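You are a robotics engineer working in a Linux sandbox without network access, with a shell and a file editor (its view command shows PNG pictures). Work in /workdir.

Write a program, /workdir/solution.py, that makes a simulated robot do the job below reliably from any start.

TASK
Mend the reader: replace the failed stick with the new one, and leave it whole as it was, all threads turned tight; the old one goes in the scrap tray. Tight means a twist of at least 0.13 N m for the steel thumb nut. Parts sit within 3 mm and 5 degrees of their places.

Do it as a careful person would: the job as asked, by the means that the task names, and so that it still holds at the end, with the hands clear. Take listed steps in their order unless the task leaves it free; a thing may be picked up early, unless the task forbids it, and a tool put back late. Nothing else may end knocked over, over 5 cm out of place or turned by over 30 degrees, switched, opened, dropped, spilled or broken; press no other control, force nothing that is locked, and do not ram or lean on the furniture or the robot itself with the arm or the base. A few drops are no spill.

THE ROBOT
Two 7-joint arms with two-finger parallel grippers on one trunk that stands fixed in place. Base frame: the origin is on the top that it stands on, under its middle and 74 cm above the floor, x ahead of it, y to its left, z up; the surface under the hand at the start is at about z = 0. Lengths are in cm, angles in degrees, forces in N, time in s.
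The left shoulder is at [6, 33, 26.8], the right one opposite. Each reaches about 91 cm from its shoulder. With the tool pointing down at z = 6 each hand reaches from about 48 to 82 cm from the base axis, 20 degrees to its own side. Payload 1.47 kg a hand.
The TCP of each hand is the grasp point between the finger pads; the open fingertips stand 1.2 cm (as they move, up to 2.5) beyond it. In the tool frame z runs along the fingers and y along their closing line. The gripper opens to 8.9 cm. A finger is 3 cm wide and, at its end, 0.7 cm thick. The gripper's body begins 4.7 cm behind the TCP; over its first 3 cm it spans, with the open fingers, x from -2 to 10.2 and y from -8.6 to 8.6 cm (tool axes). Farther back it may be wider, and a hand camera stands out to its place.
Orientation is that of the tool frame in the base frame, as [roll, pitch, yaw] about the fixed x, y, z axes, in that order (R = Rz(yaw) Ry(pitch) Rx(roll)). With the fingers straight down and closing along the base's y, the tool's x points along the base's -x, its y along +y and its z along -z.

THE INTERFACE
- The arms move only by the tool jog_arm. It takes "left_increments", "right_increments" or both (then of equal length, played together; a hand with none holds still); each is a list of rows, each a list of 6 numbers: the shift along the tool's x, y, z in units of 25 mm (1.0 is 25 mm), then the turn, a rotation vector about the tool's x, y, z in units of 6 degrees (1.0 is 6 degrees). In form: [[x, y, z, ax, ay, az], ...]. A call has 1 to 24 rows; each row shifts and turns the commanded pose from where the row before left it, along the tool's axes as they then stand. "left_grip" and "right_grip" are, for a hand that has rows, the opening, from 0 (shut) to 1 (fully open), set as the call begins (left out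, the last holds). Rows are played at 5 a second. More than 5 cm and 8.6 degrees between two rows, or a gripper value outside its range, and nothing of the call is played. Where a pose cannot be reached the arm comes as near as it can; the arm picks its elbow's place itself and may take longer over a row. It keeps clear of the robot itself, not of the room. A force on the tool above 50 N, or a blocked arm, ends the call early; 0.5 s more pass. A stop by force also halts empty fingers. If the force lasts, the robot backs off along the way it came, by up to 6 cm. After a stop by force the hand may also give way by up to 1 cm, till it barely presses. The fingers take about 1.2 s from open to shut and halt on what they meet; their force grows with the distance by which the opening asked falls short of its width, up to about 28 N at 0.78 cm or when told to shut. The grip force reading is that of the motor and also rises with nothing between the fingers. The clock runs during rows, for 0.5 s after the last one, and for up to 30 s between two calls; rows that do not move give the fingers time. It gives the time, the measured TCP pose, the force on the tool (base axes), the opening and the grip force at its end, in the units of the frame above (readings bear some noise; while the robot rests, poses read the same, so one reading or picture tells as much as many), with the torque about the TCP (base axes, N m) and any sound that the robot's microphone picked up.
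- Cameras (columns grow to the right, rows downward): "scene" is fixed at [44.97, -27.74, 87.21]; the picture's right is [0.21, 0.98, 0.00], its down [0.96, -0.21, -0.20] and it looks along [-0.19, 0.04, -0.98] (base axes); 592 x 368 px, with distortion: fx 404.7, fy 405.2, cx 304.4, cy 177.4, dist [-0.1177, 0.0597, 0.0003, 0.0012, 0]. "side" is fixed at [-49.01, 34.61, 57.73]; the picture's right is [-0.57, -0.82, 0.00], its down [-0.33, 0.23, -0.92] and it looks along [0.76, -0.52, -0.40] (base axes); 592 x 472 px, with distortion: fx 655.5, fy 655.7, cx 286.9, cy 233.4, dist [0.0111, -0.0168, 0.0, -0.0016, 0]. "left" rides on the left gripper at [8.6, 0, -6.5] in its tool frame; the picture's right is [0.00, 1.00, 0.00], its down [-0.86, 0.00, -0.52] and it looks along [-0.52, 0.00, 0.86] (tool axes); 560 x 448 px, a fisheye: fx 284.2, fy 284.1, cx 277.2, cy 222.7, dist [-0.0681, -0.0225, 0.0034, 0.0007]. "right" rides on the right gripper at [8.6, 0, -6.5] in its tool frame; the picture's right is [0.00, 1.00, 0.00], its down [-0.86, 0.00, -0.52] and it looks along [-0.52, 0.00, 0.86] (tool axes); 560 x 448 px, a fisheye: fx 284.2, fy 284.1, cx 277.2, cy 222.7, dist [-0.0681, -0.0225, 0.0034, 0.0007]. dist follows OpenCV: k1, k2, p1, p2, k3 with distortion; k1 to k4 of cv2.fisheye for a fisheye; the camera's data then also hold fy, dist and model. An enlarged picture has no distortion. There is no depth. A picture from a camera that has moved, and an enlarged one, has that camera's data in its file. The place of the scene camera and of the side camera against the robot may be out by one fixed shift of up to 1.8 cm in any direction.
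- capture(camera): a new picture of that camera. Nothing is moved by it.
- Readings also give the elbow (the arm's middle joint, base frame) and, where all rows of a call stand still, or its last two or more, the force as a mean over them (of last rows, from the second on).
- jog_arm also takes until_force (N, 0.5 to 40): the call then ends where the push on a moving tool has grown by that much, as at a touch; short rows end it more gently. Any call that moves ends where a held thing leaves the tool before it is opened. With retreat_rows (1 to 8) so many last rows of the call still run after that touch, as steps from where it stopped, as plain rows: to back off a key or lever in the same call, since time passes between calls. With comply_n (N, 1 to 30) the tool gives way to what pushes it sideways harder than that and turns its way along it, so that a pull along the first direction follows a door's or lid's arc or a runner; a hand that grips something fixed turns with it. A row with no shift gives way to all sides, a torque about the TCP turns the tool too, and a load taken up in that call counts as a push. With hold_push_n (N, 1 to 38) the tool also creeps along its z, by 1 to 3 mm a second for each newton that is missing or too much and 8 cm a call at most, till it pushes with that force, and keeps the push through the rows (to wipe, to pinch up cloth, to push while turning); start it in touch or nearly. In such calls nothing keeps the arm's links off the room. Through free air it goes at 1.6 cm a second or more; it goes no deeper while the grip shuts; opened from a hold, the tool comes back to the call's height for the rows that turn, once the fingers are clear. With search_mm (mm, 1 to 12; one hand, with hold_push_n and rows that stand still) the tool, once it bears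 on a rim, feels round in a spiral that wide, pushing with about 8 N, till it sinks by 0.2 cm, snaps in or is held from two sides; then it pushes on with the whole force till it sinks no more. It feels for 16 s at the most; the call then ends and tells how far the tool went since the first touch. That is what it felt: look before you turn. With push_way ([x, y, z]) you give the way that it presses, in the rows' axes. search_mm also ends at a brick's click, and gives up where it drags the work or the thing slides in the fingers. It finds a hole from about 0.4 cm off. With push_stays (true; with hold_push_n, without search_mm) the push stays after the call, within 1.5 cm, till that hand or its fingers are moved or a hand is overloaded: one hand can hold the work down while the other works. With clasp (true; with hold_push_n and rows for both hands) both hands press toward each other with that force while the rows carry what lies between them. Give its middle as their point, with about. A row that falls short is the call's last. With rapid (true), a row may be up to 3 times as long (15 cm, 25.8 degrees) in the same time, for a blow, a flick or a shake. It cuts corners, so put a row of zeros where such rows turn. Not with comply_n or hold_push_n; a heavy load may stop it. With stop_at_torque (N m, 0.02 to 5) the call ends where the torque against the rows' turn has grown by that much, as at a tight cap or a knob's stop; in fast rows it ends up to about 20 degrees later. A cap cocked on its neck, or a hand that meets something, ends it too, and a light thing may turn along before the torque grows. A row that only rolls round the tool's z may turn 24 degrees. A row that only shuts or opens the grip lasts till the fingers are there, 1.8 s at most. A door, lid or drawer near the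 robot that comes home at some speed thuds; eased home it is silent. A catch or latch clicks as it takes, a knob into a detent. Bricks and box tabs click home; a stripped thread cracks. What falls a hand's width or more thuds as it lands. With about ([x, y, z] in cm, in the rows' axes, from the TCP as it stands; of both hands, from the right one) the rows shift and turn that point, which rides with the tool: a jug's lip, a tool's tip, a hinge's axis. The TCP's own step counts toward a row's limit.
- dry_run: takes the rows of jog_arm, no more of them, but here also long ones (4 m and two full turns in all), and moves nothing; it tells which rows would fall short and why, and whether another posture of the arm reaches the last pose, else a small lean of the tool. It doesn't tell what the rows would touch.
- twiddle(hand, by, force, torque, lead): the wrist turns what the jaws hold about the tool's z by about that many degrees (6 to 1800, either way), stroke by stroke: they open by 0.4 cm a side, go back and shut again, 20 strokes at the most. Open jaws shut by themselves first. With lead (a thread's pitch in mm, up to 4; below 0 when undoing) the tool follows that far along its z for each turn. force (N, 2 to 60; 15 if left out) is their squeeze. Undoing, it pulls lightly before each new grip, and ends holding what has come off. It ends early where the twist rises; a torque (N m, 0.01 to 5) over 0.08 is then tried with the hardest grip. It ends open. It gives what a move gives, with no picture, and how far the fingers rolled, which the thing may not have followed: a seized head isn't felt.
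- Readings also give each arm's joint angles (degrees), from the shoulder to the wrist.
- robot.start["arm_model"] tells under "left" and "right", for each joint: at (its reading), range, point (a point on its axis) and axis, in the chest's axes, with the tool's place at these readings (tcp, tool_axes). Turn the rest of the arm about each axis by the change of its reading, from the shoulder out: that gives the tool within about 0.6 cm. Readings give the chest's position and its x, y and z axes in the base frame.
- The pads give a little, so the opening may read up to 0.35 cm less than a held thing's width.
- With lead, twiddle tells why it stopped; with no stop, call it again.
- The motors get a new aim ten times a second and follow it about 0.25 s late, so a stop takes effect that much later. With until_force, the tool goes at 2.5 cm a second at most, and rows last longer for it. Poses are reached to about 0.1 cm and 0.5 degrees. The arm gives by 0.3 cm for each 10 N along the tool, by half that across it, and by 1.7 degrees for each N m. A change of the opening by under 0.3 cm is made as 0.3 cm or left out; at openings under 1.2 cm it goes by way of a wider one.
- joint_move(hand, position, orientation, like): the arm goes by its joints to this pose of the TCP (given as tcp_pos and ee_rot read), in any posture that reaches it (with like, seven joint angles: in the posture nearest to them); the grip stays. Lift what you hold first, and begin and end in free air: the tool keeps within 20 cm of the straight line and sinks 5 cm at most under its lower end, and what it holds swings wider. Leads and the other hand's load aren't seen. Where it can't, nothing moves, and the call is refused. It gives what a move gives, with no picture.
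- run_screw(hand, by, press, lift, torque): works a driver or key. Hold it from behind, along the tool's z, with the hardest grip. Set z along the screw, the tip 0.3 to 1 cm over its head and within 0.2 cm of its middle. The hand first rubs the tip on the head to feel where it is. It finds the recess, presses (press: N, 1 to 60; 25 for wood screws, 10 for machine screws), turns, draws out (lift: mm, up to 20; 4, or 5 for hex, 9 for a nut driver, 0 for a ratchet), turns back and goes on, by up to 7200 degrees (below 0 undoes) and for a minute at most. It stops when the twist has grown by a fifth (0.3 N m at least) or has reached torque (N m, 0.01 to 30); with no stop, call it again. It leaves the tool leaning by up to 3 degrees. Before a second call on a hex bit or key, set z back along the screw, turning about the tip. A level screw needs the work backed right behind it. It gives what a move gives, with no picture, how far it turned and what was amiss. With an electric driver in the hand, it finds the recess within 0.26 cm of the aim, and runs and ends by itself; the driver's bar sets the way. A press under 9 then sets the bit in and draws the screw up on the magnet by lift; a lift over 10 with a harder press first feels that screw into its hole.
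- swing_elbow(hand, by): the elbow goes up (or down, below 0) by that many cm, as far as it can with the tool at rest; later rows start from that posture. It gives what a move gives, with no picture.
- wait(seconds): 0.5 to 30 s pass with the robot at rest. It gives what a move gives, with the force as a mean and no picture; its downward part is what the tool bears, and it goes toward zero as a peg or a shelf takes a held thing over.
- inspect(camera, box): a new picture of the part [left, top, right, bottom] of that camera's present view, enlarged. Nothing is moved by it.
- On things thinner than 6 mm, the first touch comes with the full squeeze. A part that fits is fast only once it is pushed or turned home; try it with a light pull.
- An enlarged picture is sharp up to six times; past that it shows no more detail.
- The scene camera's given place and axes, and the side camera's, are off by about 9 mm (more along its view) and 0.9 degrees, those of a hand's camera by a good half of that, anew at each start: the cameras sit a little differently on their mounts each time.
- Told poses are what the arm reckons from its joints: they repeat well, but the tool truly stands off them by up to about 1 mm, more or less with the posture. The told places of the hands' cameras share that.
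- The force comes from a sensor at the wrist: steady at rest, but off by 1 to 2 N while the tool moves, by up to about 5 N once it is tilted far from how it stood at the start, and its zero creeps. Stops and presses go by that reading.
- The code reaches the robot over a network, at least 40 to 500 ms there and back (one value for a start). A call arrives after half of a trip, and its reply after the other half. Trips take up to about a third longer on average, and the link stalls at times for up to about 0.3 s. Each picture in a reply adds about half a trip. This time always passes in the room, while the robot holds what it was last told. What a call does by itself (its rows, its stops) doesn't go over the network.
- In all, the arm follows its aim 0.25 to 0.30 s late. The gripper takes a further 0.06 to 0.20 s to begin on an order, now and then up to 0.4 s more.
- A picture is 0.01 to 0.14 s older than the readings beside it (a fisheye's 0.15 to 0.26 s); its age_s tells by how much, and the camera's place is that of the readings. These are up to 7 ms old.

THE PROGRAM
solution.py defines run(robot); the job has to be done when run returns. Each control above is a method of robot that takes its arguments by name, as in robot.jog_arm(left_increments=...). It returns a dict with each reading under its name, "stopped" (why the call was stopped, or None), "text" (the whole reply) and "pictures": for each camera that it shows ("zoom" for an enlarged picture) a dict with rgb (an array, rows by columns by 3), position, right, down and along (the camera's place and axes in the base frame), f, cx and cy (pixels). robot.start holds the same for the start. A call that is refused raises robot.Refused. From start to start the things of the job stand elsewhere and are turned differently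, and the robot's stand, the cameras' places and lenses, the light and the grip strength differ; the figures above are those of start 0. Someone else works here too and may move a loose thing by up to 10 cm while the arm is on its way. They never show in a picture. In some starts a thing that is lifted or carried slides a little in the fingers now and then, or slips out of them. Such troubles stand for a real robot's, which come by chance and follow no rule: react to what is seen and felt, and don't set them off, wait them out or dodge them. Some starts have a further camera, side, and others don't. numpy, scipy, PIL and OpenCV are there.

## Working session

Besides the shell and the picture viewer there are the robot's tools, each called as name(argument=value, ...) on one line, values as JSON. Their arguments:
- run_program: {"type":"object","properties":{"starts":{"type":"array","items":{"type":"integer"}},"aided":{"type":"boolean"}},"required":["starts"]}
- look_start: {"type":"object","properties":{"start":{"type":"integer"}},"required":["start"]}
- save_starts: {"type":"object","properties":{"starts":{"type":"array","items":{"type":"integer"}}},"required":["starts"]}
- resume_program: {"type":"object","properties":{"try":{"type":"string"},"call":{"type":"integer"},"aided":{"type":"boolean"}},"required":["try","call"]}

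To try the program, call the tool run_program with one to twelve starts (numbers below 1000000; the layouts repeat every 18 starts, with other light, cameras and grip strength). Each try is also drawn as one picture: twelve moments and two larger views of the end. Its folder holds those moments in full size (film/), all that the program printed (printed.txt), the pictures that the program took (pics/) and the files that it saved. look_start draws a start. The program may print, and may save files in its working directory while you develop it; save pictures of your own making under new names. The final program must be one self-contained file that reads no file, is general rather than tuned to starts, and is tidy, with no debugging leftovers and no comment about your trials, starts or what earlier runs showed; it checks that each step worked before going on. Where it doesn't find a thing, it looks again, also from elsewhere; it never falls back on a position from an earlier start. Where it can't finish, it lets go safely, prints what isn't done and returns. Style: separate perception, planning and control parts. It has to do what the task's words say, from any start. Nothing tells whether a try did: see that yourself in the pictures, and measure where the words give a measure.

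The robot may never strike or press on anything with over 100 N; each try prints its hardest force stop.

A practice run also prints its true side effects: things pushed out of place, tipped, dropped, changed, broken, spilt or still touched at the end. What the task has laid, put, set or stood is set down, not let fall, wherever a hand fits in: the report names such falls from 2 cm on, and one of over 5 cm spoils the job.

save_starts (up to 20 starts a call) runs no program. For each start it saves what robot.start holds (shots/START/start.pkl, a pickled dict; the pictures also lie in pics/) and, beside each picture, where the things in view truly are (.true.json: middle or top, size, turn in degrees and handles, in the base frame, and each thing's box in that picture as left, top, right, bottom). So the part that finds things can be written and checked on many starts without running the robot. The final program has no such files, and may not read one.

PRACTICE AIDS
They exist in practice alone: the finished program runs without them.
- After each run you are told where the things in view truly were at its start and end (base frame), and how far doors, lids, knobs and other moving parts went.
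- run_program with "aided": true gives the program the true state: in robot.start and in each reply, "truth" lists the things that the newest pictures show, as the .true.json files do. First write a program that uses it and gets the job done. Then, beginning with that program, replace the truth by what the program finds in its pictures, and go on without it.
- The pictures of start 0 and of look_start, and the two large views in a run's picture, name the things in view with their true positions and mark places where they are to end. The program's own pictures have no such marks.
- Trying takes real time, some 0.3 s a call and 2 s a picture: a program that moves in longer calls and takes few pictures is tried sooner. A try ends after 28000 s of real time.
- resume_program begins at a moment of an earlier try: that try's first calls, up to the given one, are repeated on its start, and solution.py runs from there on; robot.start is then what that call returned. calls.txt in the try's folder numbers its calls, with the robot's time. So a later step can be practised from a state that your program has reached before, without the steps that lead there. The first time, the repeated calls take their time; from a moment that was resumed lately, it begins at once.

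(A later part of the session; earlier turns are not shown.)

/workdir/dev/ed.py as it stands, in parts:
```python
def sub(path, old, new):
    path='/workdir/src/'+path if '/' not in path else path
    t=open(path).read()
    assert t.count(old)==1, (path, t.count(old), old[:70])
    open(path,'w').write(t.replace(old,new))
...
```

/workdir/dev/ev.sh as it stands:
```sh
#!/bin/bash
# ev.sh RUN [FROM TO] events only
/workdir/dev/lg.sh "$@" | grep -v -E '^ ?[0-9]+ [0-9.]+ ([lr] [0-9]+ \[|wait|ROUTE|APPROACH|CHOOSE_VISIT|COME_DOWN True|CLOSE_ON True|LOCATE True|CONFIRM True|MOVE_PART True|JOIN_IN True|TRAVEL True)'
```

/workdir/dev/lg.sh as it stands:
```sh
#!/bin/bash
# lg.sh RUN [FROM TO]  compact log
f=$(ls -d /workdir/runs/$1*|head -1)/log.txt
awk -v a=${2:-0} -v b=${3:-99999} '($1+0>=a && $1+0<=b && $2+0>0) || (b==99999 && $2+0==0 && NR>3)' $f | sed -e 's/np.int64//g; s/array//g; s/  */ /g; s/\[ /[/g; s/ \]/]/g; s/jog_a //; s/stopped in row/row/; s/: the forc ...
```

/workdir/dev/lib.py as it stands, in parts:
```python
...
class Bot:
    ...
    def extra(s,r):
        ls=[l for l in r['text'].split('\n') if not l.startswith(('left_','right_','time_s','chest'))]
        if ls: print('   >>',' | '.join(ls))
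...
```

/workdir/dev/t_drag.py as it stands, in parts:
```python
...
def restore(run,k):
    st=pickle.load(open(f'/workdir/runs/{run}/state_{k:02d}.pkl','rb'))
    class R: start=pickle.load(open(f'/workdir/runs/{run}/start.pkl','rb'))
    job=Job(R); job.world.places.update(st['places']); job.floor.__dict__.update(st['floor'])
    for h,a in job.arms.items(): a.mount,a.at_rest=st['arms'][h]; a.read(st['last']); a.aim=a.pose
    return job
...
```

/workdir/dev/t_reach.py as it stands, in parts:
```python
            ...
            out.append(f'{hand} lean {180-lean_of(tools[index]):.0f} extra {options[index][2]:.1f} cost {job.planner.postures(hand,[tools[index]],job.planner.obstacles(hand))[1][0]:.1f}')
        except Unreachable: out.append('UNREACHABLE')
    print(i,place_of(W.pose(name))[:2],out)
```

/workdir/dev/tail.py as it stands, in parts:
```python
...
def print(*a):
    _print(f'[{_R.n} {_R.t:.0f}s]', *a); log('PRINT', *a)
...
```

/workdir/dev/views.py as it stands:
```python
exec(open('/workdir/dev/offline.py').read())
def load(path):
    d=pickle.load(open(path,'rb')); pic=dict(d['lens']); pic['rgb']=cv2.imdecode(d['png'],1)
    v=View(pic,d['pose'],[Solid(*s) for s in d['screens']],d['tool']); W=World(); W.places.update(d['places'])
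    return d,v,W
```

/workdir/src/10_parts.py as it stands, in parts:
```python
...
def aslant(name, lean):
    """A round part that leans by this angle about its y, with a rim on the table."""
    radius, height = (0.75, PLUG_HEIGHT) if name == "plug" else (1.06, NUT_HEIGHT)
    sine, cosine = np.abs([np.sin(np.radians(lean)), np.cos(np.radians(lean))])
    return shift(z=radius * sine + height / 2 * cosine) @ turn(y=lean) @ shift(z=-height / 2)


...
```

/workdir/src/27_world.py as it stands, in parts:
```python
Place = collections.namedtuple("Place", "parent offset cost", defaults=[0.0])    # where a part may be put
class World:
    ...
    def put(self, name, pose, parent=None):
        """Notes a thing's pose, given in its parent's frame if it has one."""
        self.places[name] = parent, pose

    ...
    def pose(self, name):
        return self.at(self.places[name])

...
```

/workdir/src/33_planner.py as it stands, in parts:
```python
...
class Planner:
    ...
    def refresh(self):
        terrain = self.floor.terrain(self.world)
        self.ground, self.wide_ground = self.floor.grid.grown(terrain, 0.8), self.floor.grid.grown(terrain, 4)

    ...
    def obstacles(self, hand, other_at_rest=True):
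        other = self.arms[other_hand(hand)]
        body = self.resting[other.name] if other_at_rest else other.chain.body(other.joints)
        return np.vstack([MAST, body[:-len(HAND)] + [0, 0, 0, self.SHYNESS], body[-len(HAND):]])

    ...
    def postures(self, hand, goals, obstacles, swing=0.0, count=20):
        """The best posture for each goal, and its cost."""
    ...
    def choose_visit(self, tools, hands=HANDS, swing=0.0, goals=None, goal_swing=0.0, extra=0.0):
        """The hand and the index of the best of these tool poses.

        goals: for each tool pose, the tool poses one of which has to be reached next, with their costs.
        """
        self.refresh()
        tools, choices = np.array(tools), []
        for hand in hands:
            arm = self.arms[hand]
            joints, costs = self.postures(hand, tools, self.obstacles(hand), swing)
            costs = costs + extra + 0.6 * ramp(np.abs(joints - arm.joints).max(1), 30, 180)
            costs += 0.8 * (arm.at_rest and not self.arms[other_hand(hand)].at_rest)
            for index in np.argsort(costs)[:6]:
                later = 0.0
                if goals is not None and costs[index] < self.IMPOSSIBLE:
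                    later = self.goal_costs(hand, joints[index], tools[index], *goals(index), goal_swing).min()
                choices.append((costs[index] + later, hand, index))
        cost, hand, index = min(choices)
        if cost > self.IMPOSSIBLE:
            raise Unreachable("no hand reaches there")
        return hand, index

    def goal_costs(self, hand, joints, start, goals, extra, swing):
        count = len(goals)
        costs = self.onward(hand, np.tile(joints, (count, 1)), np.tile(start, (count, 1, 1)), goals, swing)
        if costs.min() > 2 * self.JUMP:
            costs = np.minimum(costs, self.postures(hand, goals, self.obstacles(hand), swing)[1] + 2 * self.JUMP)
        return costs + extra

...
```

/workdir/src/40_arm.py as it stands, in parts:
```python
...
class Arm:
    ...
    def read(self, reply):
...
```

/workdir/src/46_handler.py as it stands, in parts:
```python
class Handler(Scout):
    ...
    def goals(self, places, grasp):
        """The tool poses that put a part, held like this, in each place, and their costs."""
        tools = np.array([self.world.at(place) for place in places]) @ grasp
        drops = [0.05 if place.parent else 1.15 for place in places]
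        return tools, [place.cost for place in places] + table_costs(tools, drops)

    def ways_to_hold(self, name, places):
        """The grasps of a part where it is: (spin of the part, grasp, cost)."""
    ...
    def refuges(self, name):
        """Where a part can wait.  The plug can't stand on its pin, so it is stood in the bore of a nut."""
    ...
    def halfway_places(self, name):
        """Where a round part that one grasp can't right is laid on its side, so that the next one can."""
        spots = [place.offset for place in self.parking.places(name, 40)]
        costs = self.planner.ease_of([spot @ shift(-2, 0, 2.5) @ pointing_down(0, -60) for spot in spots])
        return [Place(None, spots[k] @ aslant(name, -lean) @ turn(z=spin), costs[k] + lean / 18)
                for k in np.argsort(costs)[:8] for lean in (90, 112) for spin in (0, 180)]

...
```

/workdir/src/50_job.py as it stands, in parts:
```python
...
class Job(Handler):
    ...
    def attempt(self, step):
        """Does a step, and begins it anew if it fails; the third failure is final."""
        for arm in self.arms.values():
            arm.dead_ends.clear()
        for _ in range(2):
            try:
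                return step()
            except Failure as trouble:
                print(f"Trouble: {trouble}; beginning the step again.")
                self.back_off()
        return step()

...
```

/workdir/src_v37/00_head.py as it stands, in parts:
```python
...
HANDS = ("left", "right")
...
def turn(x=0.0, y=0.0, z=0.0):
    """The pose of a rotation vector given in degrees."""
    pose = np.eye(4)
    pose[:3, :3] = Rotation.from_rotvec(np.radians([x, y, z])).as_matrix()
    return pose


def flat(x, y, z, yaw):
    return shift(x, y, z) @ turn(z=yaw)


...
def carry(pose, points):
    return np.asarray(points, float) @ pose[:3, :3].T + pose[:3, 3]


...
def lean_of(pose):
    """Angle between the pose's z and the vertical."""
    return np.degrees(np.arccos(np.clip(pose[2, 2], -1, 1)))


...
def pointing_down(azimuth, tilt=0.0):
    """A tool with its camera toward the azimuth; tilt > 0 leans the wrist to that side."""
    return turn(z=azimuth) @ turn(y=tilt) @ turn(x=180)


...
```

run_program(starts=[72,90,73,76,74,85], aided=true)

```text
start 72: the program ran to its end; ended at 236 s after 103 calls; force stops 0; side effects: none; picture: runs/038_start72/film.png
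truly, at the start (base frame, cm): reader base middle [30.0, -15.5, 2.0], turned -44.0 degrees; heat sink middle [30.0, -15.5, 3.1], turned -44.0 degrees; fan hood middle [30.0, -15.5, 3.8], turned -44.0 degrees; new stick middle [17.3, -32.2, 0.4], turned 3.0 degrees; steel thumb nut middle [24.2, -10.0, 3.5], turned -44.0 degrees; steel thumb nut middle [35.8, -21.0, 3.5], turned -44.0 degrees; failed stick middle [30.2, -15.8, 1.8], turned 46.0 degrees; scrap tray top [31.2, -35.6, 0.4], turned 91.0 degrees; reader leaflet middle [58.5, -18.2, 13.3], turned -76.0 degrees; scrap tray middle [31.2, -35.6, 1.1], turned 91.0 degrees; red thumb nut middle [33.5, 8.2, 0.6], turned -90.0 degrees; side panel middle [43.5, 16.7, 5.8], turned -90.0 degrees; side panel middle [47.1, 16.7, 5.8], turned -90.0 degrees; backup cell middle [24.5, 9.2, 2.5], turned -90.0 degrees; red thumb nut middle [33.5, 13.7, 0.6], turned -90.0 degrees; case fan middle [25.5, 15.7, 2.9], turned -90.0 degrees
truly, at the end (base frame, cm): reader base middle [30.0, -15.5, 2.0], turned -44.0 degrees; heat sink middle [30.0, -15.5, 3.1], turned -44.0 degrees; fan hood middle [30.0, -15.5, 3.8], turned -44.0 degrees; new stick middle [19.3, -20.5, 0.4], turned -88.0 degrees; steel thumb nut middle [24.2, -10.0, 3.5], turned -44.0 degrees; steel thumb nut middle [35.8, -21.0, 3.5], turned -44.0 degrees; failed stick middle [30.2, -15.8, 1.8], turned 46.0 degrees; scrap tray top [31.2, -35.6, 0.4], turned 91.0 degrees; scrap tray middle [31.2, -35.6, 1.1], turned 91.0 degrees; backup cell middle [24.5, 9.2, 2.5], turned -90.0 degrees; red thumb nut middle [33.5, 8.2, 0.6], turned -90.0 degrees; case fan middle [25.5, 15.7, 2.9], turned -90.0 degrees; red thumb nut middle [33.5, 13.7, 0.6], turned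 -90.0 degrees; reader leaflet middle [58.5, -18.2, 13.3], turned -76.0 degrees; dust filter middle [25.5, 19.1, 4.0], turned -90.0 degrees; raid parts holder middle [25.5, 20.7, 0.7], turned -90.0 degrees
== 0 [0 0s] find the reader, the new stick and the tray
== 1 [62 125s] undo the first nut
[62 125s] Trouble: no hand reaches there; trying another way.
END calls 103 sim 236 real 226 cpu 44

start 90: the program ran to its end; ended at 257 s after 106 calls; force stops 0; side effects: none; picture: runs/038_start90/film.png
truly, at the start (base frame, cm): reader base middle [30.0, -15.5, 2.0], turned -44.0 degrees; heat sink middle [30.0, -15.5, 3.1], turned -44.0 degrees; fan hood middle [30.0, -15.5, 3.8], turned -44.0 degrees; new stick middle [17.3, -32.2, 0.4], turned 3.0 degrees; steel thumb nut middle [24.2, -10.0, 3.5], turned -44.0 degrees; steel thumb nut middle [35.8, -21.0, 3.5], turned -44.0 degrees; failed stick middle [30.2, -15.8, 1.8], turned 46.0 degrees; scrap tray top [31.2, -35.6, 0.4], turned 91.0 degrees; reader leaflet middle [58.5, -18.2, 13.3], turned -76.0 degrees; side panel middle [47.1, 16.7, 5.8], turned -90.0 degrees; side panel middle [43.5, 16.7, 5.8], turned -90.0 degrees; red thumb nut middle [33.5, 8.2, 0.6], turned -90.0 degrees; scrap tray middle [31.2, -35.6, 1.1], turned 91.0 degrees; side panel holder middle [45.0, 16.7, 0.8], turned -90.0 degrees; red thumb nut middle [33.5, 13.7, 0.6], turned -90.0 degrees; backup cell middle [24.5, 9.2, 2.5], turned -90.0 degrees
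truly, at the end (base frame, cm): reader base middle [30.0, -15.5, 2.0], turned -44.0 degrees; heat sink middle [30.0, -15.5, 3.1], turned -44.0 degrees; fan hood middle [30.0, -15.5, 3.8], turned -44.0 degrees; new stick middle [14.7, -13.2, 0.4], turned -103.0 degrees; steel thumb nut middle [24.2, -10.0, 3.5], turned -44.0 degrees; steel thumb nut middle [35.8, -21.0, 3.5], turned -44.0 degrees; failed stick middle [30.2, -15.8, 1.8], turned 46.0 degrees; scrap tray top [31.2, -35.6, 0.4], turned 91.0 degrees; backup cell middle [24.5, 9.2, 2.5], turned -90.0 degrees; scrap tray middle [31.2, -35.6, 1.1], turned 91.0 degrees; red thumb nut middle [33.5, 8.2, 0.6], turned -90.0 degrees; case fan middle [25.5, 15.7, 2.9], turned -90.0 degrees; red thumb nut middle [33.5, 13.7, 0.6], turned -90.0 degrees; dust filter middle [25.5, 19.1, 4.0], turned -90.0 degrees; raid parts holder middle [25.5, 20.7, 0.7], turned -90.0 degrees; red thumb nut middle [33.5, 19.2, 0.6], turned -90.0 degrees
== 0 [0 0s] find the reader, the new stick and the tray
== 1 [62 136s] undo the first nut
[62 136s] Trouble: no hand reaches there; trying another way.
END calls 106 sim 256 real 243 cpu 46

start 73: the program ran to its end; ended at 1210 s after 559 calls; force stops 0; side effects: none; picture: runs/038_start73/film.png
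truly, at the start (base frame, cm): reader base middle [32.9, -3.1, 2.0], turned -117.0 degrees; heat sink middle [32.9, -3.1, 3.1], turned -117.0 degrees; fan hood middle [32.9, -3.1, 3.8], turned -117.0 degrees; new stick middle [20.9, -22.6, 0.4], turned -9.0 degrees; steel thumb nut middle [36.5, 4.0, 3.5], turned -117.0 degrees; steel thumb nut middle [29.2, -10.2, 3.5], turned -117.0 degrees; scrap tray top [30.0, -23.3, 0.4], turned -90.0 degrees; reader leaflet middle [61.6, -15.6, 13.3], turned -91.0 degrees; scrap tray middle [30.0, -23.3, 1.1], turned -90.0 degrees; side panel middle [38.5, 26.7, 5.8], turned -90.0 degrees; side panel middle [42.1, 26.7, 5.8], turned -90.0 degrees; red thumb nut middle [28.5, 18.2, 0.6], turned -90.0 degrees; backup cell middle [19.5, 19.2, 2.5], turned -90.0 degrees; red thumb nut middle [28.5, 23.7, 0.6], turned -90.0 degrees; side panel holder middle [40.0, 26.7, 0.8], turned -90.0 degrees; case fan middle [20.5, 25.7, 2.9], turned -90.0 degrees
truly, at the end (base frame, cm): reader base middle [32.8, -3.1, 2.0], turned -118.0 degrees; heat sink middle [32.8, -3.1, 3.1], turned -118.0 degrees; fan hood middle [32.8, -3.1, 3.8], turned -118.0 degrees; new stick middle [20.9, -22.6, 0.4], turned -9.0 degrees; steel thumb nut middle [36.5, 4.0, 3.5], turned -117.0 degrees; steel thumb nut middle [29.1, -10.2, 3.5], turned 102.0 degrees; scrap tray top [30.0, -23.3, 0.4], turned -90.0 degrees; scrap tray middle [30.0, -23.3, 1.1], turned -90.0 degrees; red thumb nut middle [28.5, 18.2, 0.6], turned -90.0 degrees; backup cell middle [19.5, 19.2, 2.5], turned -90.0 degrees; reader leaflet middle [61.6, -15.6, 13.3], turned -91.0 degrees; red thumb nut middle [28.5, 23.7, 0.6], turned -90.0 degrees; case fan middle [20.5, 25.7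, 2.9], turned -90.0 degrees; side panel middle [38.5, 26.7, 5.8], turned -90.0 degrees; side panel middle [42.1, 26.7, 5.8], turned -90.0 degrees; side panel holder middle [40.0, 26.7, 0.8], turned -90.0 degrees
== 0 [0 0s] find the reader, the new stick and the tray
== 1 [62 129s] undo the first nut
[200 382s] Trouble: no hand reaches there; trying another way.
[312 659s] Trouble: no hand reaches there; trying another way.
[332 713s] Trouble: no hand reaches there; trying another way.
[352 769s] Trouble: no hand reaches there; trying another way.
END calls 559 sim 1209 real 1449 cpu 258

start 76: the program ran to its end; ended at 759 s after 330 calls; force stops 0; side effects: none; picture: runs/038_start76/film.png
truly, at the start (base frame, cm): reader base middle [30.1, 5.2, 2.0], turned -92.0 degrees; heat sink middle [30.1, 5.2, 3.1], turned -92.0 degrees; fan hood middle [30.1, 5.2, 3.8], turned -92.0 degrees; new stick middle [12.5, -11.9, 0.4], turned -13.0 degrees; steel thumb nut middle [30.4, 13.2, 3.5], turned -92.0 degrees; steel thumb nut middle [29.8, -2.8, 3.5], turned -92.0 degrees; scrap tray top [30.2, -12.1, 0.4], turned 2.0 degrees; side panel middle [42.1, 26.7, 5.8], turned -90.0 degrees; side panel middle [38.5, 26.7, 5.8], turned -90.0 degrees; reader leaflet middle [56.2, -15.0, 13.3], turned -85.0 degrees; side panel holder middle [40.0, 26.7, 0.8], turned -90.0 degrees; scrap tray middle [30.2, -12.1, 1.1], turned 2.0 degrees; red thumb nut middle [28.5, 23.7, 0.6], turned -90.0 degrees; red thumb nut middle [28.5, 18.2, 0.6], turned -90.0 degrees; red thumb nut middle [28.5, 29.2, 0.6], turned -90.0 degrees; red thumb nut middle [28.5, 34.7, 0.6], turned -90.0 degrees
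truly, at the end (base frame, cm): reader base middle [30.1, 5.1, 2.0], turned -92.0 degrees; heat sink middle [30.1, 5.1, 3.1], turned -92.0 degrees; fan hood middle [30.1, 5.1, 3.8], turned -92.0 degrees; new stick middle [12.5, -11.9, 0.4], turned -13.0 degrees; steel thumb nut middle [30.4, 13.1, 3.5], turned -92.0 degrees; steel thumb nut middle [40.1, 0.1, 0.6], turned -61.0 degrees; scrap tray top [30.2, -12.1, 0.4], turned 2.0 degrees; reader leaflet middle [56.2, -15.0, 13.3], turned -85.0 degrees; scrap tray middle [30.2, -12.1, 1.1], turned 2.0 degrees; red thumb nut middle [28.5, 18.2, 0.6], turned -90.0 degrees; side panel middle [38.5, 26.7, 5.8], turned -90.0 degrees; side panel middle [42.1, 26.7, 5.8], turned -90.0 degrees; red thumb nut middle [28.5, 23.7, 0.6], turned -90.0 degrees; side panel holder middle [40.0, 26.7, 0.8], turned -90.0 degrees; backup cell middle [19.5, 19.2, 2.5], turned -90.0 degrees; case fan middle [20.5, 25.7, 2.9], turned -90.0 degrees
== 0 [0 0s] find the reader, the new stick and the tray
== 1 [52 107s] undo the first nut
[190 363s] Trouble: no hand reaches there; trying another way.
[212 426s] Trouble: no hand reaches there; trying another way.
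[234 486s] Trouble: no hand reaches there; trying another way.
[258 556s] Trouble: no hand reaches there; trying another way.
[283 630s] Trouble: no hand reaches there; trying another way.
[306 694s] Trouble: no hand reaches there; trying another way.
[328 752s] Trouble: the first nut does not go into its place; beginning the step again.
== 1 [330 759s] undo the first nut
Traceback (most recent call last):
  File "solution.py", line 2930, in run
    try: _run(_R)
         ~~~~^^^^
  File "solution.py", line 2750, in run
    job.attempt(step)
    ~~~~~~~~~~~^^^^^^
  File "solution.py", line 2724, in attempt
    return step()
  File "solution.py", line 2915, in go
    exec(open(_CFG['probe']).read(), globals(), {'job': self, 'robot': _R})
    ~~~~^^^^^^^^^^^^^^^^^^^^^^^^^^^^^^^^^^^^^^^^^^^^^^^^^^^^^^^^^^^^^^^^^^^
  File "<string>", line 7, in <module>
  File "solution.py", line 2472, in unscrew
    arm, start = self.grab_nut(nut, -1)
                 ~~~~~~~~~~~~~^^^^^^^^^
  File "solution.py", line 2451, in grab_nut
    arm, grasp = self.reach_for(nut, swing=self.SWING)
                 ~~~~~~~~~~~~~~^^^^^^^^^^^^^^^^^^^^^^^
  File "solution.py", line 2119, in reach_for
    options = self.ways_to_hold(name, places)
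  File "solution.py", line 2108, in ways_to_hold
    return [(spin, grasp, cost + self.goals(places, grasp)[1].min()) for spin, grasp, cost in options]
                                 ~~~~~~~~~~^^^^^^^^^^^^^^^
  File "solution.py", line 2099, in goals
    tools = np.array([self.world.at(place) for place in places]) @ grasp
            ~~~~~~~~~~~~~~~~~~~~~~~~~~~~~~~~~~~~~~~~~~~~~~~~~~~~~^~~~~~~
ValueError: matmul: Input operand 1 has a mismatch in its core dimension 0, with gufunc signature (n?,k),(k,m?)->(n?,m?) (size 4 is different from 0)

END calls 330 sim 759 real 914 cpu 214

start 74: the program ran to its end; ended at 494 s after 257 calls; force stops 0; side effects: none; picture: runs/038_start74/film.png
truly, at the start (base frame, cm): reader base middle [29.4, -1.4, 2.0], turned -131.0 degrees; heat sink middle [29.4, -1.4, 3.1], turned -131.0 degrees; fan hood middle [29.4, -1.4, 3.8], turned -131.0 degrees; new stick middle [13.7, -14.3, 0.4], turned 26.0 degrees; retaining plug middle [32.1, 1.8, 1.8], turned -131.0 degrees; steel thumb nut middle [34.6, 4.6, 3.5], turned -131.0 degrees; steel thumb nut middle [24.2, -7.5, 3.5], turned -131.0 degrees; failed stick middle [29.2, -1.7, 1.8], turned -41.0 degrees; scrap tray top [30.0, -23.3, 0.4], turned -90.0 degrees; scrap tray middle [30.0, -23.3, 1.1], turned -90.0 degrees; reader leaflet middle [59.4, -4.2, 13.3], turned -83.0 degrees; side panel middle [38.5, 26.7, 5.8], turned -90.0 degrees; side panel middle [42.1, 26.7, 5.8], turned -90.0 degrees; red thumb nut middle [28.5, 18.2, 0.6], turned -90.0 degrees; side panel holder middle [40.0, 26.7, 0.8], turned -90.0 degrees; red thumb nut middle [28.5, 23.7, 0.6], turned -90.0 degrees
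truly, at the end (base frame, cm): reader base middle [29.3, -1.5, 2.0], turned -131.0 degrees; heat sink middle [29.3, -1.5, 3.1], turned -131.0 degrees; fan hood middle [29.3, -1.5, 3.8], turned -131.0 degrees; new stick middle [20.6, -18.3, 0.4], turned 26.0 degrees; retaining plug middle [32.1, 1.7, 1.8], turned -131.0 degrees; steel thumb nut middle [34.6, 4.6, 3.5], turned -131.0 degrees; steel thumb nut middle [36.9, -7.7, 0.6], turned -39.0 degrees; failed stick middle [29.1, -1.7, 1.8], turned -41.0 degrees; scrap tray top [30.0, -23.3, 0.4], turned -90.0 degrees; scrap tray middle [30.0, -23.3, 1.1], turned -90.0 degrees; backup cell middle [19.5, 19.2, 2.5], turned -90.0 degrees; red thumb nut middle [28.5, 18.2, 0.6], turned -90.0 degrees; reader leaflet middle [59.4, -4.2, 13.3], turned -83.0 degrees; red thumb nut middle [28.5, 23.7, 0.6], turned -90.0 degrees
== 0 [0 0s] find the reader, the new stick and the tray
== 1 [52 107s] undo the first nut
END calls 257 sim 494 real 549 cpu 59

start 85: the program ran to its end; ended at 179 s after 78 calls; force stops 0; side effects: none; picture: runs/038_start85/film.png
truly, at the start (base frame, cm): reader base middle [25.6, -4.8, 2.0], turned -78.0 degrees; heat sink middle [25.6, -4.8, 3.1], turned -78.0 degrees; fan hood middle [25.6, -4.8, 3.8], turned -78.0 degrees; new stick middle [15.1, -23.6, 0.4], turned 29.0 degrees; steel thumb nut middle [24.0, 3.0, 3.5], turned -78.0 degrees; steel thumb nut middle [27.2, -12.6, 3.5], turned -78.0 degrees; scrap tray top [32.2, -21.7, 0.4], turned 10.0 degrees; side panel middle [42.1, 16.7, 5.8], turned -90.0 degrees; side panel middle [38.5, 16.7, 5.8], turned -90.0 degrees; reader leaflet middle [56.1, -21.5, 13.3], turned -88.0 degrees; side panel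 holder middle [40.0, 16.7, 0.8], turned -90.0 degrees; scrap tray middle [32.2, -21.7, 1.1], turned 10.0 degrees; red thumb nut middle [28.5, 8.2, 0.6], turned -90.0 degrees; red thumb nut middle [28.5, 13.7, 0.6], turned -90.0 degrees; red thumb nut middle [28.5, 19.2, 0.6], turned -90.0 degrees; backup cell middle [19.5, 9.2, 2.5], turned -90.0 degrees
truly, at the end (base frame, cm): reader base middle [25.6, -4.8, 2.0], turned -78.0 degrees; heat sink middle [25.6, -4.8, 3.1], turned -78.0 degrees; fan hood middle [25.6, -4.8, 3.8], turned -78.0 degrees; new stick middle [17.7, -14.6, 0.4], turned -168.0 degrees; steel thumb nut middle [24.0, 3.0, 3.5], turned -78.0 degrees; steel thumb nut middle [27.2, -12.6, 3.5], turned -78.0 degrees; scrap tray top [32.2, -21.7, 0.4], turned 10.0 degrees; scrap tray middle [32.2, -21.7, 1.1], turned 10.0 degrees; backup cell middle [19.5, 9.2, 2.5], turned -90.0 degrees; red thumb nut middle [28.5, 8.2, 0.6], turned -90.0 degrees; case fan middle [20.5, 15.7, 2.9], turned -90.0 degrees; red thumb nut middle [28.5, 13.7, 0.6], turned -90.0 degrees; dust filter middle [20.5, 19.1, 4.0], turned -90.0 degrees; red thumb nut middle [28.5, 19.2, 0.6], turned -90.0 degrees; raid parts holder middle [20.5, 20.7, 0.7], turned -90.0 degrees; cache module middle [20.5, 22.5, 2.4], turned -90.0 degrees
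== 0 [0 0s] find the reader, the new stick and the tray
== 1 [52 110s] undo the first nut
END calls 78 sim 178 real 164 cpu 22
```

```bash
cd /workdir && dev/ev.sh 038_start76 185 335 | grep -v -E 'FALLEN first nut 1|SEARCH' | cut -c1-200 | head -70
```

```text
 190 362.8 FALLEN first nut 2 0.93 [39.89 3.1 -0.02] yaw 8.9 lean 3.2 ERR [-0.09 0.02 -0.07] yaw 68.9 tilt 0
 190 362.8 FALLEN first nut 2 0.94 [39.89 3.1 -0.02] yaw 9.0 lean 3.2 ERR [-0.09 0.02 -0.07] yaw 69.0 tilt 0
 190 362.8 FALLEN first nut 2 0.01 [40.3 3.31 0.46] yaw -138.0 lean 111.5 ERR [-0.16 -0.03 -0.34] yaw -78.0 tilt 0
 190 362.8 FIND_FALLEN first nut cpu 12.7
 190 362.8 FAIL in choose_visit no hand reaches there
 190 362.8 FAIL in move_part no hand reaches there
 190 362.8 PRINT Trouble: no hand reaches there; trying another way.
 193 387.4 FALLEN first nut 3 0.88 [39.93 3.14 1.11] yaw 173.6 lean 175.7 ERR [-0.11 0.05 -0.04] yaw 53.6 tilt 0
 212 425.5 FALLEN first nut 2 0.93 [39.82 -0.61 0.01] yaw -6.3 lean 4.4 ERR [-0.05 0.01 -0.04] yaw 53.7 tilt 0
 212 425.5 FALLEN first nut 2 0.95 [39.81 -0.61 0.01] yaw 18.4 lean 4.5 ERR [-0.05 0.01 -0.04] yaw 78.4 tilt 0
 212 425.5 FALLEN first nut 2 0.28 [40.2 -0.54 0.73] yaw -154.0 lean 108.5 ERR [-0.22 0.08 -0.04] yaw 86.0 tilt 0
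 212 425.5 FIND_FALLEN first nut cpu 14.7
 212 425.5 DRAG ('first nut',) cpu 18.3
 212 425.5 FAIL in choose_visit no hand reaches there
 212 425.5 FAIL in move_part no hand reaches there
 212 425.5 PRINT Trouble: no hand reaches there; trying another way.
 215 448.3 FALLEN first nut 3 0.93 [39.87 -0.58 1.16] yaw -153.1 lean 177.8 ERR [-0.05 0.02 0.01] yaw 86.9 tilt 0
 234 486.4 FALLEN first nut 2 0.93 [39.91 7.27 -0.07] yaw 20.4 lean 3.9 ERR [-0.06 -0.01 -0.12] yaw 80.4 tilt 0
 234 486.4 FALLEN first nut 2 0.93 [39.91 7.27 -0.07] yaw -13.8 lean 4.1 ERR [-0.06 -0.01 -0.12] yaw 46.2 tilt 0
 234 486.4 FALLEN first nut 2 0.29 [40.26 7.29 0.74] yaw 138.3 lean 108.0 ERR [-0.26 0.01 -0.03] yaw 18.3 tilt 0
 234 486.4 FIND_FALLEN first nut cpu 13.5
 234 486.4 DRAG ('first nut',) cpu 16.8
 234 486.4 FAIL in choose_visit no hand reaches there
 234 486.4 FAIL in move_part no hand reaches there
 234 486.4 PRINT Trouble: no hand reaches there; trying another way.
 237 508.9 FALLEN first nut 3 0.93 [39.95 7.29 1.1] yaw -159.8 lean 177.5 ERR [-0.07 -0.01 -0.05] yaw 80.2 tilt 0
 255 543.9 FALLEN first nut 2 0.68 [40.08 3.77 -0.07] yaw 1.1 lean 2.3 ERR [0 0.06 -0.12] yaw 61.1 tilt 0
 255 543.9 FALLEN first nut 2 0.70 [40.08 3.76 -0.07] yaw -3.0 lean 2.2 ERR [0 0.06 -0.12] yaw 57.0 tilt 0
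 255 543.9 FALLEN first nut 2 0.33 [40.37 3.82 0.76] yaw -135.7 lean 108.6 ERR [-0.25 0.04 -0.02] yaw -75.7 tilt 0
 258 555.6 FALLEN first nut 2 0.88 [40.05 3.78 0.01] yaw -9.8 lean 3.5 ERR [-0.03 0.06 -0.05] yaw 50.2 tilt 0
 258 555.6 FALLEN first nut 2 0.88 [40.05 3.79 0] yaw 2.2 lean 3.7 ERR [-0.03 0.06 -0.05] yaw 62.2 tilt 0
 258 555.6 FALLEN first nut 2 0.45 [40.17 3.87 1.19] yaw -174.8 lean 138.1 ERR [-0.26 0 0.18] yaw 65.2 tilt 0
 258 555.6 FIND_FALLEN first nut cpu 13.7
 258 555.6 DRAG ('first nut',) cpu 17.0
 258 555.6 FAIL in choose_visit no hand reaches there
 258 555.6 FAIL in move_part no hand reaches there
 258 555.6 PRINT Trouble: no hand reaches there; trying another way.
 262 583.6 FALLEN first nut 3 0.89 [40.09 3.73 1.11] yaw 169.2 lean 177.9 ERR [-0.03 0.04 -0.04] yaw 49.2 tilt 0
 280 618.0 FALLEN first nut 2 0.67 [38.21 6.91 -0.02] yaw 4.1 lean 3.4 ERR [0.04 0.04 -0.07] yaw 65.1 tilt 0
 280 618.0 FALLEN first nut 2 0.66 [38.21 6.91 -0.02] yaw 3.7 lean 3.5 ERR [0.04 0.03 -0.07] yaw 64.7 tilt 0
 280 618.0 FALLEN first nut 2 0.32 [38.45 7.03 0.98] yaw 143.6 lean 108.8 ERR [-0.26 0.07 0.2] yaw 24.6 tilt 0
 283 629.8 FALLEN first nut 2 0.75 [38.21 6.95 0] yaw 14.4 lean 3.4 ERR [0.03 0.02 -0.05] yaw 75.4 tilt 0
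 283 629.8 FALLEN first nut 2 0.72 [38.22 6.95 0] yaw 14.6 lean 3.4 ERR [0.03 0.02 -0.05] yaw 75.6 tilt 0
 283 629.8 FALLEN first nut 2 0.43 [38.62 6.93 0.89] yaw 156.9 lean 111.7 ERR [-0.09 -0.02 0.09] yaw 37.9 tilt 0
 283 629.8 FIND_FALLEN first nut cpu 13.5
 283 629.8 DRAG ('first nut',) cpu 16.7
 283 629.8 FAIL in choose_visit no hand reaches there
 283 629.8 FAIL in move_part no hand reaches there
 283 629.8 PRINT Trouble: no hand reaches there; trying another way.
 287 657.4 FALLEN first nut 3 0.91 [38.24 6.93 1.06] yaw -173.9 lean 178.1 ERR [0.03 0.03 -0.09] yaw 67.1 tilt 0
 306 694.0 FALLEN first nut 2 0.93 [39.95 3.71 0.04] yaw 0.8 lean 4.6 ERR [-0.1 0.02 -0.01] yaw 61.8 tilt 0
 306 694.0 FALLEN first nut 2 0.93 [39.95 3.71 0.05] yaw 6.0 lean 4.7 ERR [-0.11 0.02 0] yaw 67.0 tilt 0
 306 694.0 FALLEN first nut 2 0.28 [39.31 3.82 0.39] yaw 140.8 lean 72.2 ERR [-0.27 0.09 -0.04] yaw 21.8 tilt 0
 306 694.0 FIND_FALLEN first nut cpu 13.9
 306 694.0 DRAG ('first nut',) cpu 16.8
 306 694.0 FAIL in choose_visit no hand reaches there
 306 694.0 FAIL in move_part no hand reaches there
 306 694.0 PRINT Trouble: no hand reaches there; trying another way.
 309 715.6 FALLEN first nut 3 0.91 [40.03 3.74 1.15] yaw -152.1 lean 177.5 ERR [-0.09 0.04 0] yaw 88.9 tilt 0
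 328 751.5 FALLEN first nut 2 0.91 [40.03 0.12 0.01] yaw 16.5 lean 2.9 ERR [-0.05 0.03 -0.04] yaw 77.5 tilt 0
 328 751.5 FALLEN first nut 2 0.93 [40.02 0.12 0.01] yaw 4.4 lean 3.1 ERR [-0.05 0.03 -0.04] yaw 65.4 tilt 0
 328 751.5 FALLEN first nut 2 0.33 [40.36 0.22 0.75] yaw 134.6 lean 108.3 ERR [-0.25 0.04 -0.02] yaw 15.6 tilt 0
 328 751.5 FIND_FALLEN first nut cpu 13.3
 328 751.5 DRAG ('first nut',) cpu 16.3
 328 751.5 PRINT Trouble: the first nut does not go into its place; beginning the step again.
 330 758.9 ===== 1 undo the first nut
 330 758.9 Traceback (most recent call last):
```

```bash
cd /workdir && grep -E 'START_NUT|PROBE|DRAG|PRINT|MOVE_PART|FAIL' runs/038_start73/log.txt runs/038_start74/log.txt runs/038_start72/log.txt | cut -c1-220
```

```text
runs/038_start73/log.txt: 188  356.2 MOVE_PART True cpu 1.3
runs/038_start73/log.txt: 188  356.2 PROBE flip
runs/038_start73/log.txt: 200  381.7 FAIL in choose_visit no hand reaches there
runs/038_start73/log.txt: 200  381.7 FAIL in move_part no hand reaches there
runs/038_start73/log.txt: 200  381.7 PRINT Trouble: no hand reaches there; trying another way.
runs/038_start73/log.txt: 221  438.9 DRAG ('first nut',) cpu 16.7
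runs/038_start73/log.txt: 257  538.2 MOVE_PART False cpu 33.7
runs/038_start73/log.txt: 276  586.7 MOVE_PART True cpu 7.5
runs/038_start73/log.txt: 276  586.7 PROBE fit
runs/038_start73/log.txt: 290  615.3 START_NUT (False, np.float64(0.65), [([36.5, 4.0, 3.5], 0), ([29.2, -10.3, 3.5], 179)]) cpu 0.0
runs/038_start73/log.txt: 291  616.6 MOVE_PART False cpu 1.2
runs/038_start73/log.txt: 312  658.7 MOVE_PART False cpu 12.3
runs/038_start73/log.txt: 312  658.7 FAIL in choose_visit no hand reaches there
runs/038_start73/log.txt: 312  658.7 FAIL in move_part no hand reaches there
runs/038_start73/log.txt: 312  658.7 PRINT Trouble: no hand reaches there; trying another way.
runs/038_start73/log.txt: 332  713.3 DRAG ('first nut',) cpu 13.8
runs/038_start73/log.txt: 332  713.3 FAIL in choose_visit no hand reaches there
runs/038_start73/log.txt: 332  713.3 FAIL in move_part no hand reaches there
runs/038_start73/log.txt: 332  713.3 PRINT Trouble: no hand reaches there; trying another way.
runs/038_start73/log.txt: 352  769.2 DRAG ('first nut',) cpu 13.3
runs/038_start73/log.txt: 352  769.2 FAIL in choose_visit no hand reaches there
runs/038_start73/log.txt: 352  769.2 FAIL in move_part no hand reaches there
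runs/038_start73/log.txt: 352  769.2 PRINT Trouble: no hand reaches there; trying another way.
runs/038_start73/log.txt: 373  824.4 DRAG ('first nut',) cpu 15.5
runs/038_start73/log.txt: 408  920.1 MOVE_PART False cpu 32.7
runs/038_start73/log.txt: 437  986.5 MOVE_PART True cpu 19.5
runs/038_start73/log.txt: 451 1014.4 START_NUT (np.True_, np.float64(-0.1), [([36.5, 4.0, 3.5], 0), ([29.2, -10.2, 3.9], 0)]) cpu 0.0
runs/038_start73/log.txt: 455 1017.4 MOVE_PART True cpu 1.3
runs/038_start73/log.txt: 455 1017.4 PROBE tighten
runs/038_start74/log.txt: 178  331.4 MOVE_PART True cpu 1.4
runs/038_start74/log.txt: 178  331.4 PROBE fit
runs/038_start74/log.txt: 193  356.2 START_NUT (np.True_, np.float64(-0.08), [([34.6, 4.6, 3.5], 0), ([24.1, -7.5, 3.9], 0)]) cpu 0.0
runs/038_start74/log.txt: 197  359.2 MOVE_PART True cpu 1.3
runs/038_start74/log.txt: 213  385.3 MOVE_PART True cpu 1.4
runs/038_start74/log.txt: 213  385.3 PROBE drag nut
runs/038_start74/log.txt: 235  427.6 DRAG ('first nut',) cpu 17.1
runs/038_start74/log.txt: 235  427.6 PROBE drag stick
runs/038_start74/log.txt: 257  493.6 DRAG ('new stick',) cpu 17.7
runs/038_start72/log.txt:  62  125.0 FAIL in choose_visit no hand reaches there
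runs/038_start72/log.txt:  62  125.0 FAIL in move_part no hand reaches there
runs/038_start72/log.txt:  62  125.0 PRINT Trouble: no hand reaches there; trying another way.
runs/038_start72/log.txt:  87  199.9 DRAG ('new stick',) cpu 18.9
runs/038_start72/log.txt: 103  235.9 MOVE_PART True cpu 4.0
```

```bash
cd /workdir && cat > /tmp/t_flip.py <<'E'
__name__='x'; exec(open('/workdir/dev/t_drag.py').read())
for run,xy in (('038_start76',(39.9,3.1)),('038_start76',(39.9,-0.6)),('038_start73',(40,-8))):
    job=restore(run,1); n='first nut'; job.world.put(n,flat(*xy,0,20)@aslant(n,180)); job.fallen[n]=[]
    places=job.refuges(n); options=job.ways_to_hold(n,places); P=job.planner; P.refresh()
    tools=np.array([job.world.pose(n)@s@g for s,g,_ in options]); extra=np.array([c for *_,c in options])
    print(len(places),len(options),(extra<50).sum())
    for hand in HANDS:
        joints,costs=P.postures(hand,tools,P.obstacles(hand)); tot=costs+extra
        for k in np.argsort(tot)[:9]:
            if tot[k]>100: break
            g,c=job.goals(places,options[k][1]); later=P.goal_costs(hand,joints[k],tools[k],g,c,0); j=later.argmin()
            print(hand,f'lean {180-lean_of(tools[k]):.0f} post {costs[k]:.1f} grasp+goal {extra[k]:.1f} goal {c.min():.1f} nfeas {(c<50).sum()} later {later.min():.1f} (own {c[j]:.1f}) lean {180-lean_of(g[j]):.0f}')
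E
python3 /tmp/t_flip.py
```

```text
182 69 37
left lean 15 post 0.1 grasp+goal 12.0 goal 9.4 nfeas 8 later 39.0 (own 26.5) lean 53
left lean 15 post 0.0 grasp+goal 12.2 goal 9.4 nfeas 8 later 44.7 (own 26.5) lean 53
left lean 15 post 1.9 grasp+goal 12.3 goal 9.4 nfeas 8 later 40.6 (own 26.5) lean 53
left lean 15 post 1.6 grasp+goal 12.5 goal 9.4 nfeas 8 later 38.9 (own 26.5) lean 53
left lean 30 post 0.5 grasp+goal 13.7 goal 7.8 nfeas 8 later 31.9 (own 24.9) lean 38
left lean 30 post 2.1 grasp+goal 13.7 goal 7.8 nfeas 8 later 31.9 (own 24.9) lean 38
left lean 30 post 3.5 grasp+goal 13.8 goal 7.8 nfeas 8 later 31.0 (own 24.9) lean 38
left lean 15 post 6.2 grasp+goal 12.5 goal 9.4 nfeas 8 later 40.9 (own 26.5) lean 53
left lean 30 post 5.0 grasp+goal 14.0 goal 7.8 nfeas 8 later 36.3 (own 24.9) lean 38
right lean 15 post 0.0 grasp+goal 12.0 goal 9.4 nfeas 8 later 40.9 (own 26.5) lean 53
right lean 15 post 0.1 grasp+goal 12.2 goal 9.4 nfeas 8 later 40.9 (own 26.5) lean 53
right lean 15 post 0.0 grasp+goal 12.5 goal 9.4 nfeas 8 later 38.0 (own 26.5) lean 53
right lean 15 post 2.0 grasp+goal 12.3 goal 9.4 nfeas 8 later 35.0 (own 26.5) lean 53
right lean 30 post 0.5 grasp+goal 13.8 goal 7.8 nfeas 8 later 31.7 (own 24.9) lean 38
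right lean 30 post 0.5 grasp+goal 14.0 goal 7.8 nfeas 8 later 29.5 (own 24.9) lean 38
right lean 30 post 4.6 grasp+goal 13.7 goal 7.8 nfeas 8 later 28.4 (own 24.9) lean 38
right lean 15 post 6.3 grasp+goal 12.5 goal 9.4 nfeas 8 later 34.9 (own 26.5) lean 53
right lean 30 post 6.3 grasp+goal 13.7 goal 7.8 nfeas 8 later 15.9 (own 15.1) lean 38
182 71 37
left lean 15 post 0.1 grasp+goal 12.0 goal 9.4 nfeas 8 later 39.3 (own 26.0) lean 53
left lean 15 post 0.0 grasp+goal 12.2 goal 9.4 nfeas 8 later 38.9 (own 26.0) lean 53
left lean 15 post 0.1 grasp+goal 12.6 goal 9.4 nfeas 8 later 38.5 (own 26.0) lean 53
left lean 15 post 1.5 grasp+goal 12.3 goal 9.4 nfeas 8 later 39.4 (own 26.0) lean 53
left lean 30 post 0.5 grasp+goal 13.7 goal 7.8 nfeas 8 later 31.3 (own 24.4) lean 38
left lean 30 post 0.5 grasp+goal 13.7 goal 7.8 nfeas 8 later 31.3 (own 24.4) lean 38
left lean 30 post 2.4 grasp+goal 12.5 goal 8.3 nfeas 8 later 31.8 (own 24.9) lean 38
left lean 45 post 3.3 grasp+goal 12.2 goal 6.5 nfeas 8 later 23.4 (own 23.1) lean 23
left lean 30 post 4.5 grasp+goal 13.9 goal 7.8 nfeas 8 later 30.9 (own 24.4) lean 38
right lean 15 post 0.0 grasp+goal 12.0 goal 9.4 nfeas 8 later 39.5 (own 26.0) lean 53
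right lean 15 post 0.0 grasp+goal 12.6 goal 9.4 nfeas 8 later 40.3 (own 26.0) lean 53
right lean 15 post 0.6 grasp+goal 12.2 goal 9.4 nfeas 8 later 40.3 (own 26.0) lean 53
right lean 15 post 2.3 grasp+goal 12.3 goal 9.4 nfeas 8 later 34.4 (own 26.0) lean 53
right lean 30 post 1.5 grasp+goal 13.9 goal 7.8 nfeas 8 later 28.3 (own 24.4) lean 38
right lean 30 post 4.0 grasp+goal 14.2 goal 7.8 nfeas 8 later 15.7 (own 15.2) lean 38
right lean 30 post 4.8 grasp+goal 13.7 goal 7.8 nfeas 8 later 21.6 (own 15.2) lean 38
right lean 30 post 4.9 grasp+goal 13.7 goal 7.8 nfeas 8 later 27.8 (own 24.4) lean 38
right lean 30 post 6.1 grasp+goal 12.5 goal 8.3 nfeas 8 later 16.5 (own 15.6) lean 38
182 68 34
left lean 15 post 0.0 grasp+goal 12.0 goal 9.4 nfeas 8 later 44.8 (own 12.2) lean 53
left lean 15 post 0.0 grasp+goal 12.1 goal 9.4 nfeas 8 later 44.7 (own 12.2) lean 53
left lean 15 post 0.1 grasp+goal 12.2 goal 9.4 nfeas 8 later 50.7 (own 12.2) lean 53
left lean 15 post 0.1 grasp+goal 12.3 goal 9.4 nfeas 8 later 44.7 (own 12.2) lean 53
left lean 15 post 0.4 grasp+goal 12.0 goal 9.4 nfeas 8 later 44.8 (own 12.2) lean 53
left lean 15 post 0.1 grasp+goal 12.6 goal 9.4 nfeas 8 later 44.8 (own 12.2) lean 53
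left lean 30 post 0.0 grasp+goal 12.8 goal 8.3 nfeas 8 later 24.6 (own 10.4) lean 38
left lean 30 post 0.1 grasp+goal 12.8 goal 8.3 nfeas 8 later 26.0 (own 10.4) lean 38
left lean 15 post 0.4 grasp+goal 12.5 goal 9.4 nfeas 8 later 44.9 (own 12.2) lean 53
right lean 15 post 0.0 grasp+goal 12.0 goal 9.4 nfeas 8 later 49.5 (own 12.2) lean 53
right lean 15 post 0.1 grasp+goal 12.1 goal 9.4 nfeas 8 later 50.7 (own 12.2) lean 53
right lean 15 post 0.1 grasp+goal 12.2 goal 9.4 nfeas 8 later 49.5 (own 12.2) lean 53
right lean 15 post 0.4 grasp+goal 12.0 goal 9.4 nfeas 8 later 49.5 (own 12.2) lean 53
right lean 15 post 0.0 grasp+goal 12.6 goal 9.4 nfeas 8 later 49.4 (own 12.2) lean 53
right lean 15 post 0.4 grasp+goal 12.3 goal 9.4 nfeas 8 later 55.4 (own 12.2) lean 53
right lean 30 post 0.0 grasp+goal 12.8 goal 8.3 nfeas 8 later 20.0 (own 10.4) lean 38
right lean 45 post 0.6 grasp+goal 12.2 goal 6.6 nfeas 8 later 17.4 (own 9.3) lean 23
right lean 15 post 0.4 grasp+goal 12.5 goal 9.4 nfeas 8 later 49.8 (own 12.2) lean 53
```

```bash
cd /workdir && python3 - <<'E'
exec(open('/workdir/dev/ed.py').read())
sub('33_planner.py','''            for index in np.argsort(costs)[:6]:
                later = 0.0
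''','''            for rank, index in enumerate(np.argsort(costs)[:18]):
                if rank >= 6 and min(choices)[0] < self.IMPOSSIBLE:
                    break
                later = 0.0
''')
sub('46_handler.py','''pointing_down(0, -60) for spot in spots])
        return [Place(None, spots[k] @ aslant(name, -lean) @ turn(z=spin), costs[k] + lean / 18)
                for k in np.argsort(costs)[:8] for lean in (90, 112) for spin in (0, 180)]''','''pointing_down(0, -45) for spot in spots])
        return [Place(None, spots[k] @ aslant(name, -lean) @ turn(z=spin), costs[k] / 2 + lean / 18)
                for k in np.argsort(costs)[:12] for lean in (90, 112) for spin in (0, 180)]''')
E
cat > /tmp/t_flip.py <<'E'
__name__='x'; exec(open('/workdir/dev/t_drag.py').read())
for run,xy in (('038_start76',(39.9,3.1)),('038_start76',(39.9,-0.6)),('038_start76',(39.9,7.3)),('038_start73',(40,-8)),('038_start74',(37,-7)),('038_start85',(18,-14))):
    job=restore(run,1); n='first nut'; job.world.put(n,flat(*xy,0,20)@aslant(n,180)); job.fallen[n]=[]
    t=time.time()
    for stage in range(2):
        places=job.refuges(n); options=job.ways_to_hold(n,places); P=job.planner
        tools=np.array([job.world.pose(n)@s@g for s,g,_ in options]); extra=np.array([c for *_,c in options])
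        try: hand,k=P.choose_visit(tools,goals=lambda k:job.goals(places,options[k][1]),extra=extra)
        except Unreachable: print(run,xy,stage,'UNREACHABLE'); break
        joints,costs=P.postures(hand,tools[k:k+1],P.obstacles(hand)); g,c=job.goals(places,options[k][1]); later=P.goal_costs(hand,joints[0],tools[k],g,c,0); j=later.argmin()
        print(run,xy,stage,hand,f'lean {180-lean_of(tools[k]):.0f} post {costs[0]:.1f} later {later.min():.1f} (own {c[j]:.1f}) lean {180-lean_of(g[j]):.0f} part lean {lean_of(places[j].offset):.0f} t {time.time()-t:.0f}')
        o=places[j].offset; up=o[:3,2].copy(); yaw=np.degrees(np.arctan2(up[1],up[0])); job.world.put(n,flat(*carry(o,(0,0,.55))[:2],0,yaw)@aslant(n,90))
E
python3 /tmp/t_flip.py
```

```text
038_start76 (39.9, 3.1) 0 UNREACHABLE
038_start76 (39.9, -0.6) 0 left lean 45 post 3.3 later 8.0 (own 7.5) lean 23 part lean 112 t 15
038_start76 (39.9, -0.6) 1 right lean 45 post 1.2 later 3.1 (own 3.1) lean 5 part lean 40 t 21
038_start76 (39.9, 7.3) 0 UNREACHABLE
038_start73 (40, -8) 0 left lean 30 post 0.0 later 8.4 (own 8.4) lean 38 part lean 112 t 15
038_start73 (40, -8) 1 left lean 15 post 0.0 later 3.7 (own 3.5) lean 35 part lean 40 t 22
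038_start74 (37, -7) 0 right lean 45 post 0.0 later 6.6 (own 6.4) lean 23 part lean 112 t 8
038_start74 (37, -7) 1 left lean 15 post 0.0 later 3.8 (own 3.6) lean 35 part lean 40 t 15
038_start85 (18, -14) 0 right lean 45 post 0.8 later 6.8 (own 6.5) lean 23 part lean 112 t 11
038_start85 (18, -14) 1 left lean 15 post 0.0 later 4.4 (own 4.3) lean 35 part lean 40 t 18
```

```bash
cd /workdir && cat /tmp/fl.py; python3 - <<'E'
exec(open('/workdir/dev/ed.py').read())
sub('50_job.py','''        except Failure as trouble:
            print(f"Could not {label}: {trouble}.")''','''        except Exception as trouble:    # whatever it is, the hands must let go safely
            print(f"Could not {label}: {trouble}.")''')
E
ls runs | tail -20
```

```text
exec(open('/workdir/dev/t_floor.py').read().split("if __name__")[0])
ims=[]
for run in sys.argv[1:]:
    v,W,st=last_map_view(run); F=Floor(); F.__dict__.update(st['floor']); known=F.known.copy(); F.forget()
    stt=pickle.load(open(f'/workdir/runs/{run}/start.pkl','rb'))
    ch={h:Chain(stt['arm_model'][h],stt['chest position']) for h in HANDS}
    sph=np.vstack([MAST[:-1]]+[ch[h].body(st['last'][h+'_joint angles']) for h in HANDS]); v.screens=[Ball(b[:3],b[3]+1.5) for b in sph]
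    F.update(v,W); 
    im=floor_pic(v,F,2)
    m=cv2.resize((F.terrain(W)>11.4).astype(np.uint8),None,fx=2,fy=2,interpolation=cv2.INTER_NEAREST); im[m>0]=im[m>0]//2+np.array([0,60,0],np.uint8)
    class A: pass
    arms={h:type('a',(),{'chain':ch[h]}) for h in HANDS}
    for p in Parking(arms,W,F).places('first nut',12): mark(im,F,place_of(p.offset),k=2)
    ims.append(im.transpose(1,0,2)[20:400, 90:690].copy())
sheet(ims,2)
035_start0
036_start0
037_start36
037_start37
037_start38
037_start39
037_start40
037_start41
037_start60
037_start63
037_start64
037_start67
037_start69
037_start70
038_start72
038_start73
038_start74
038_start76
038_start85
038_start90
```

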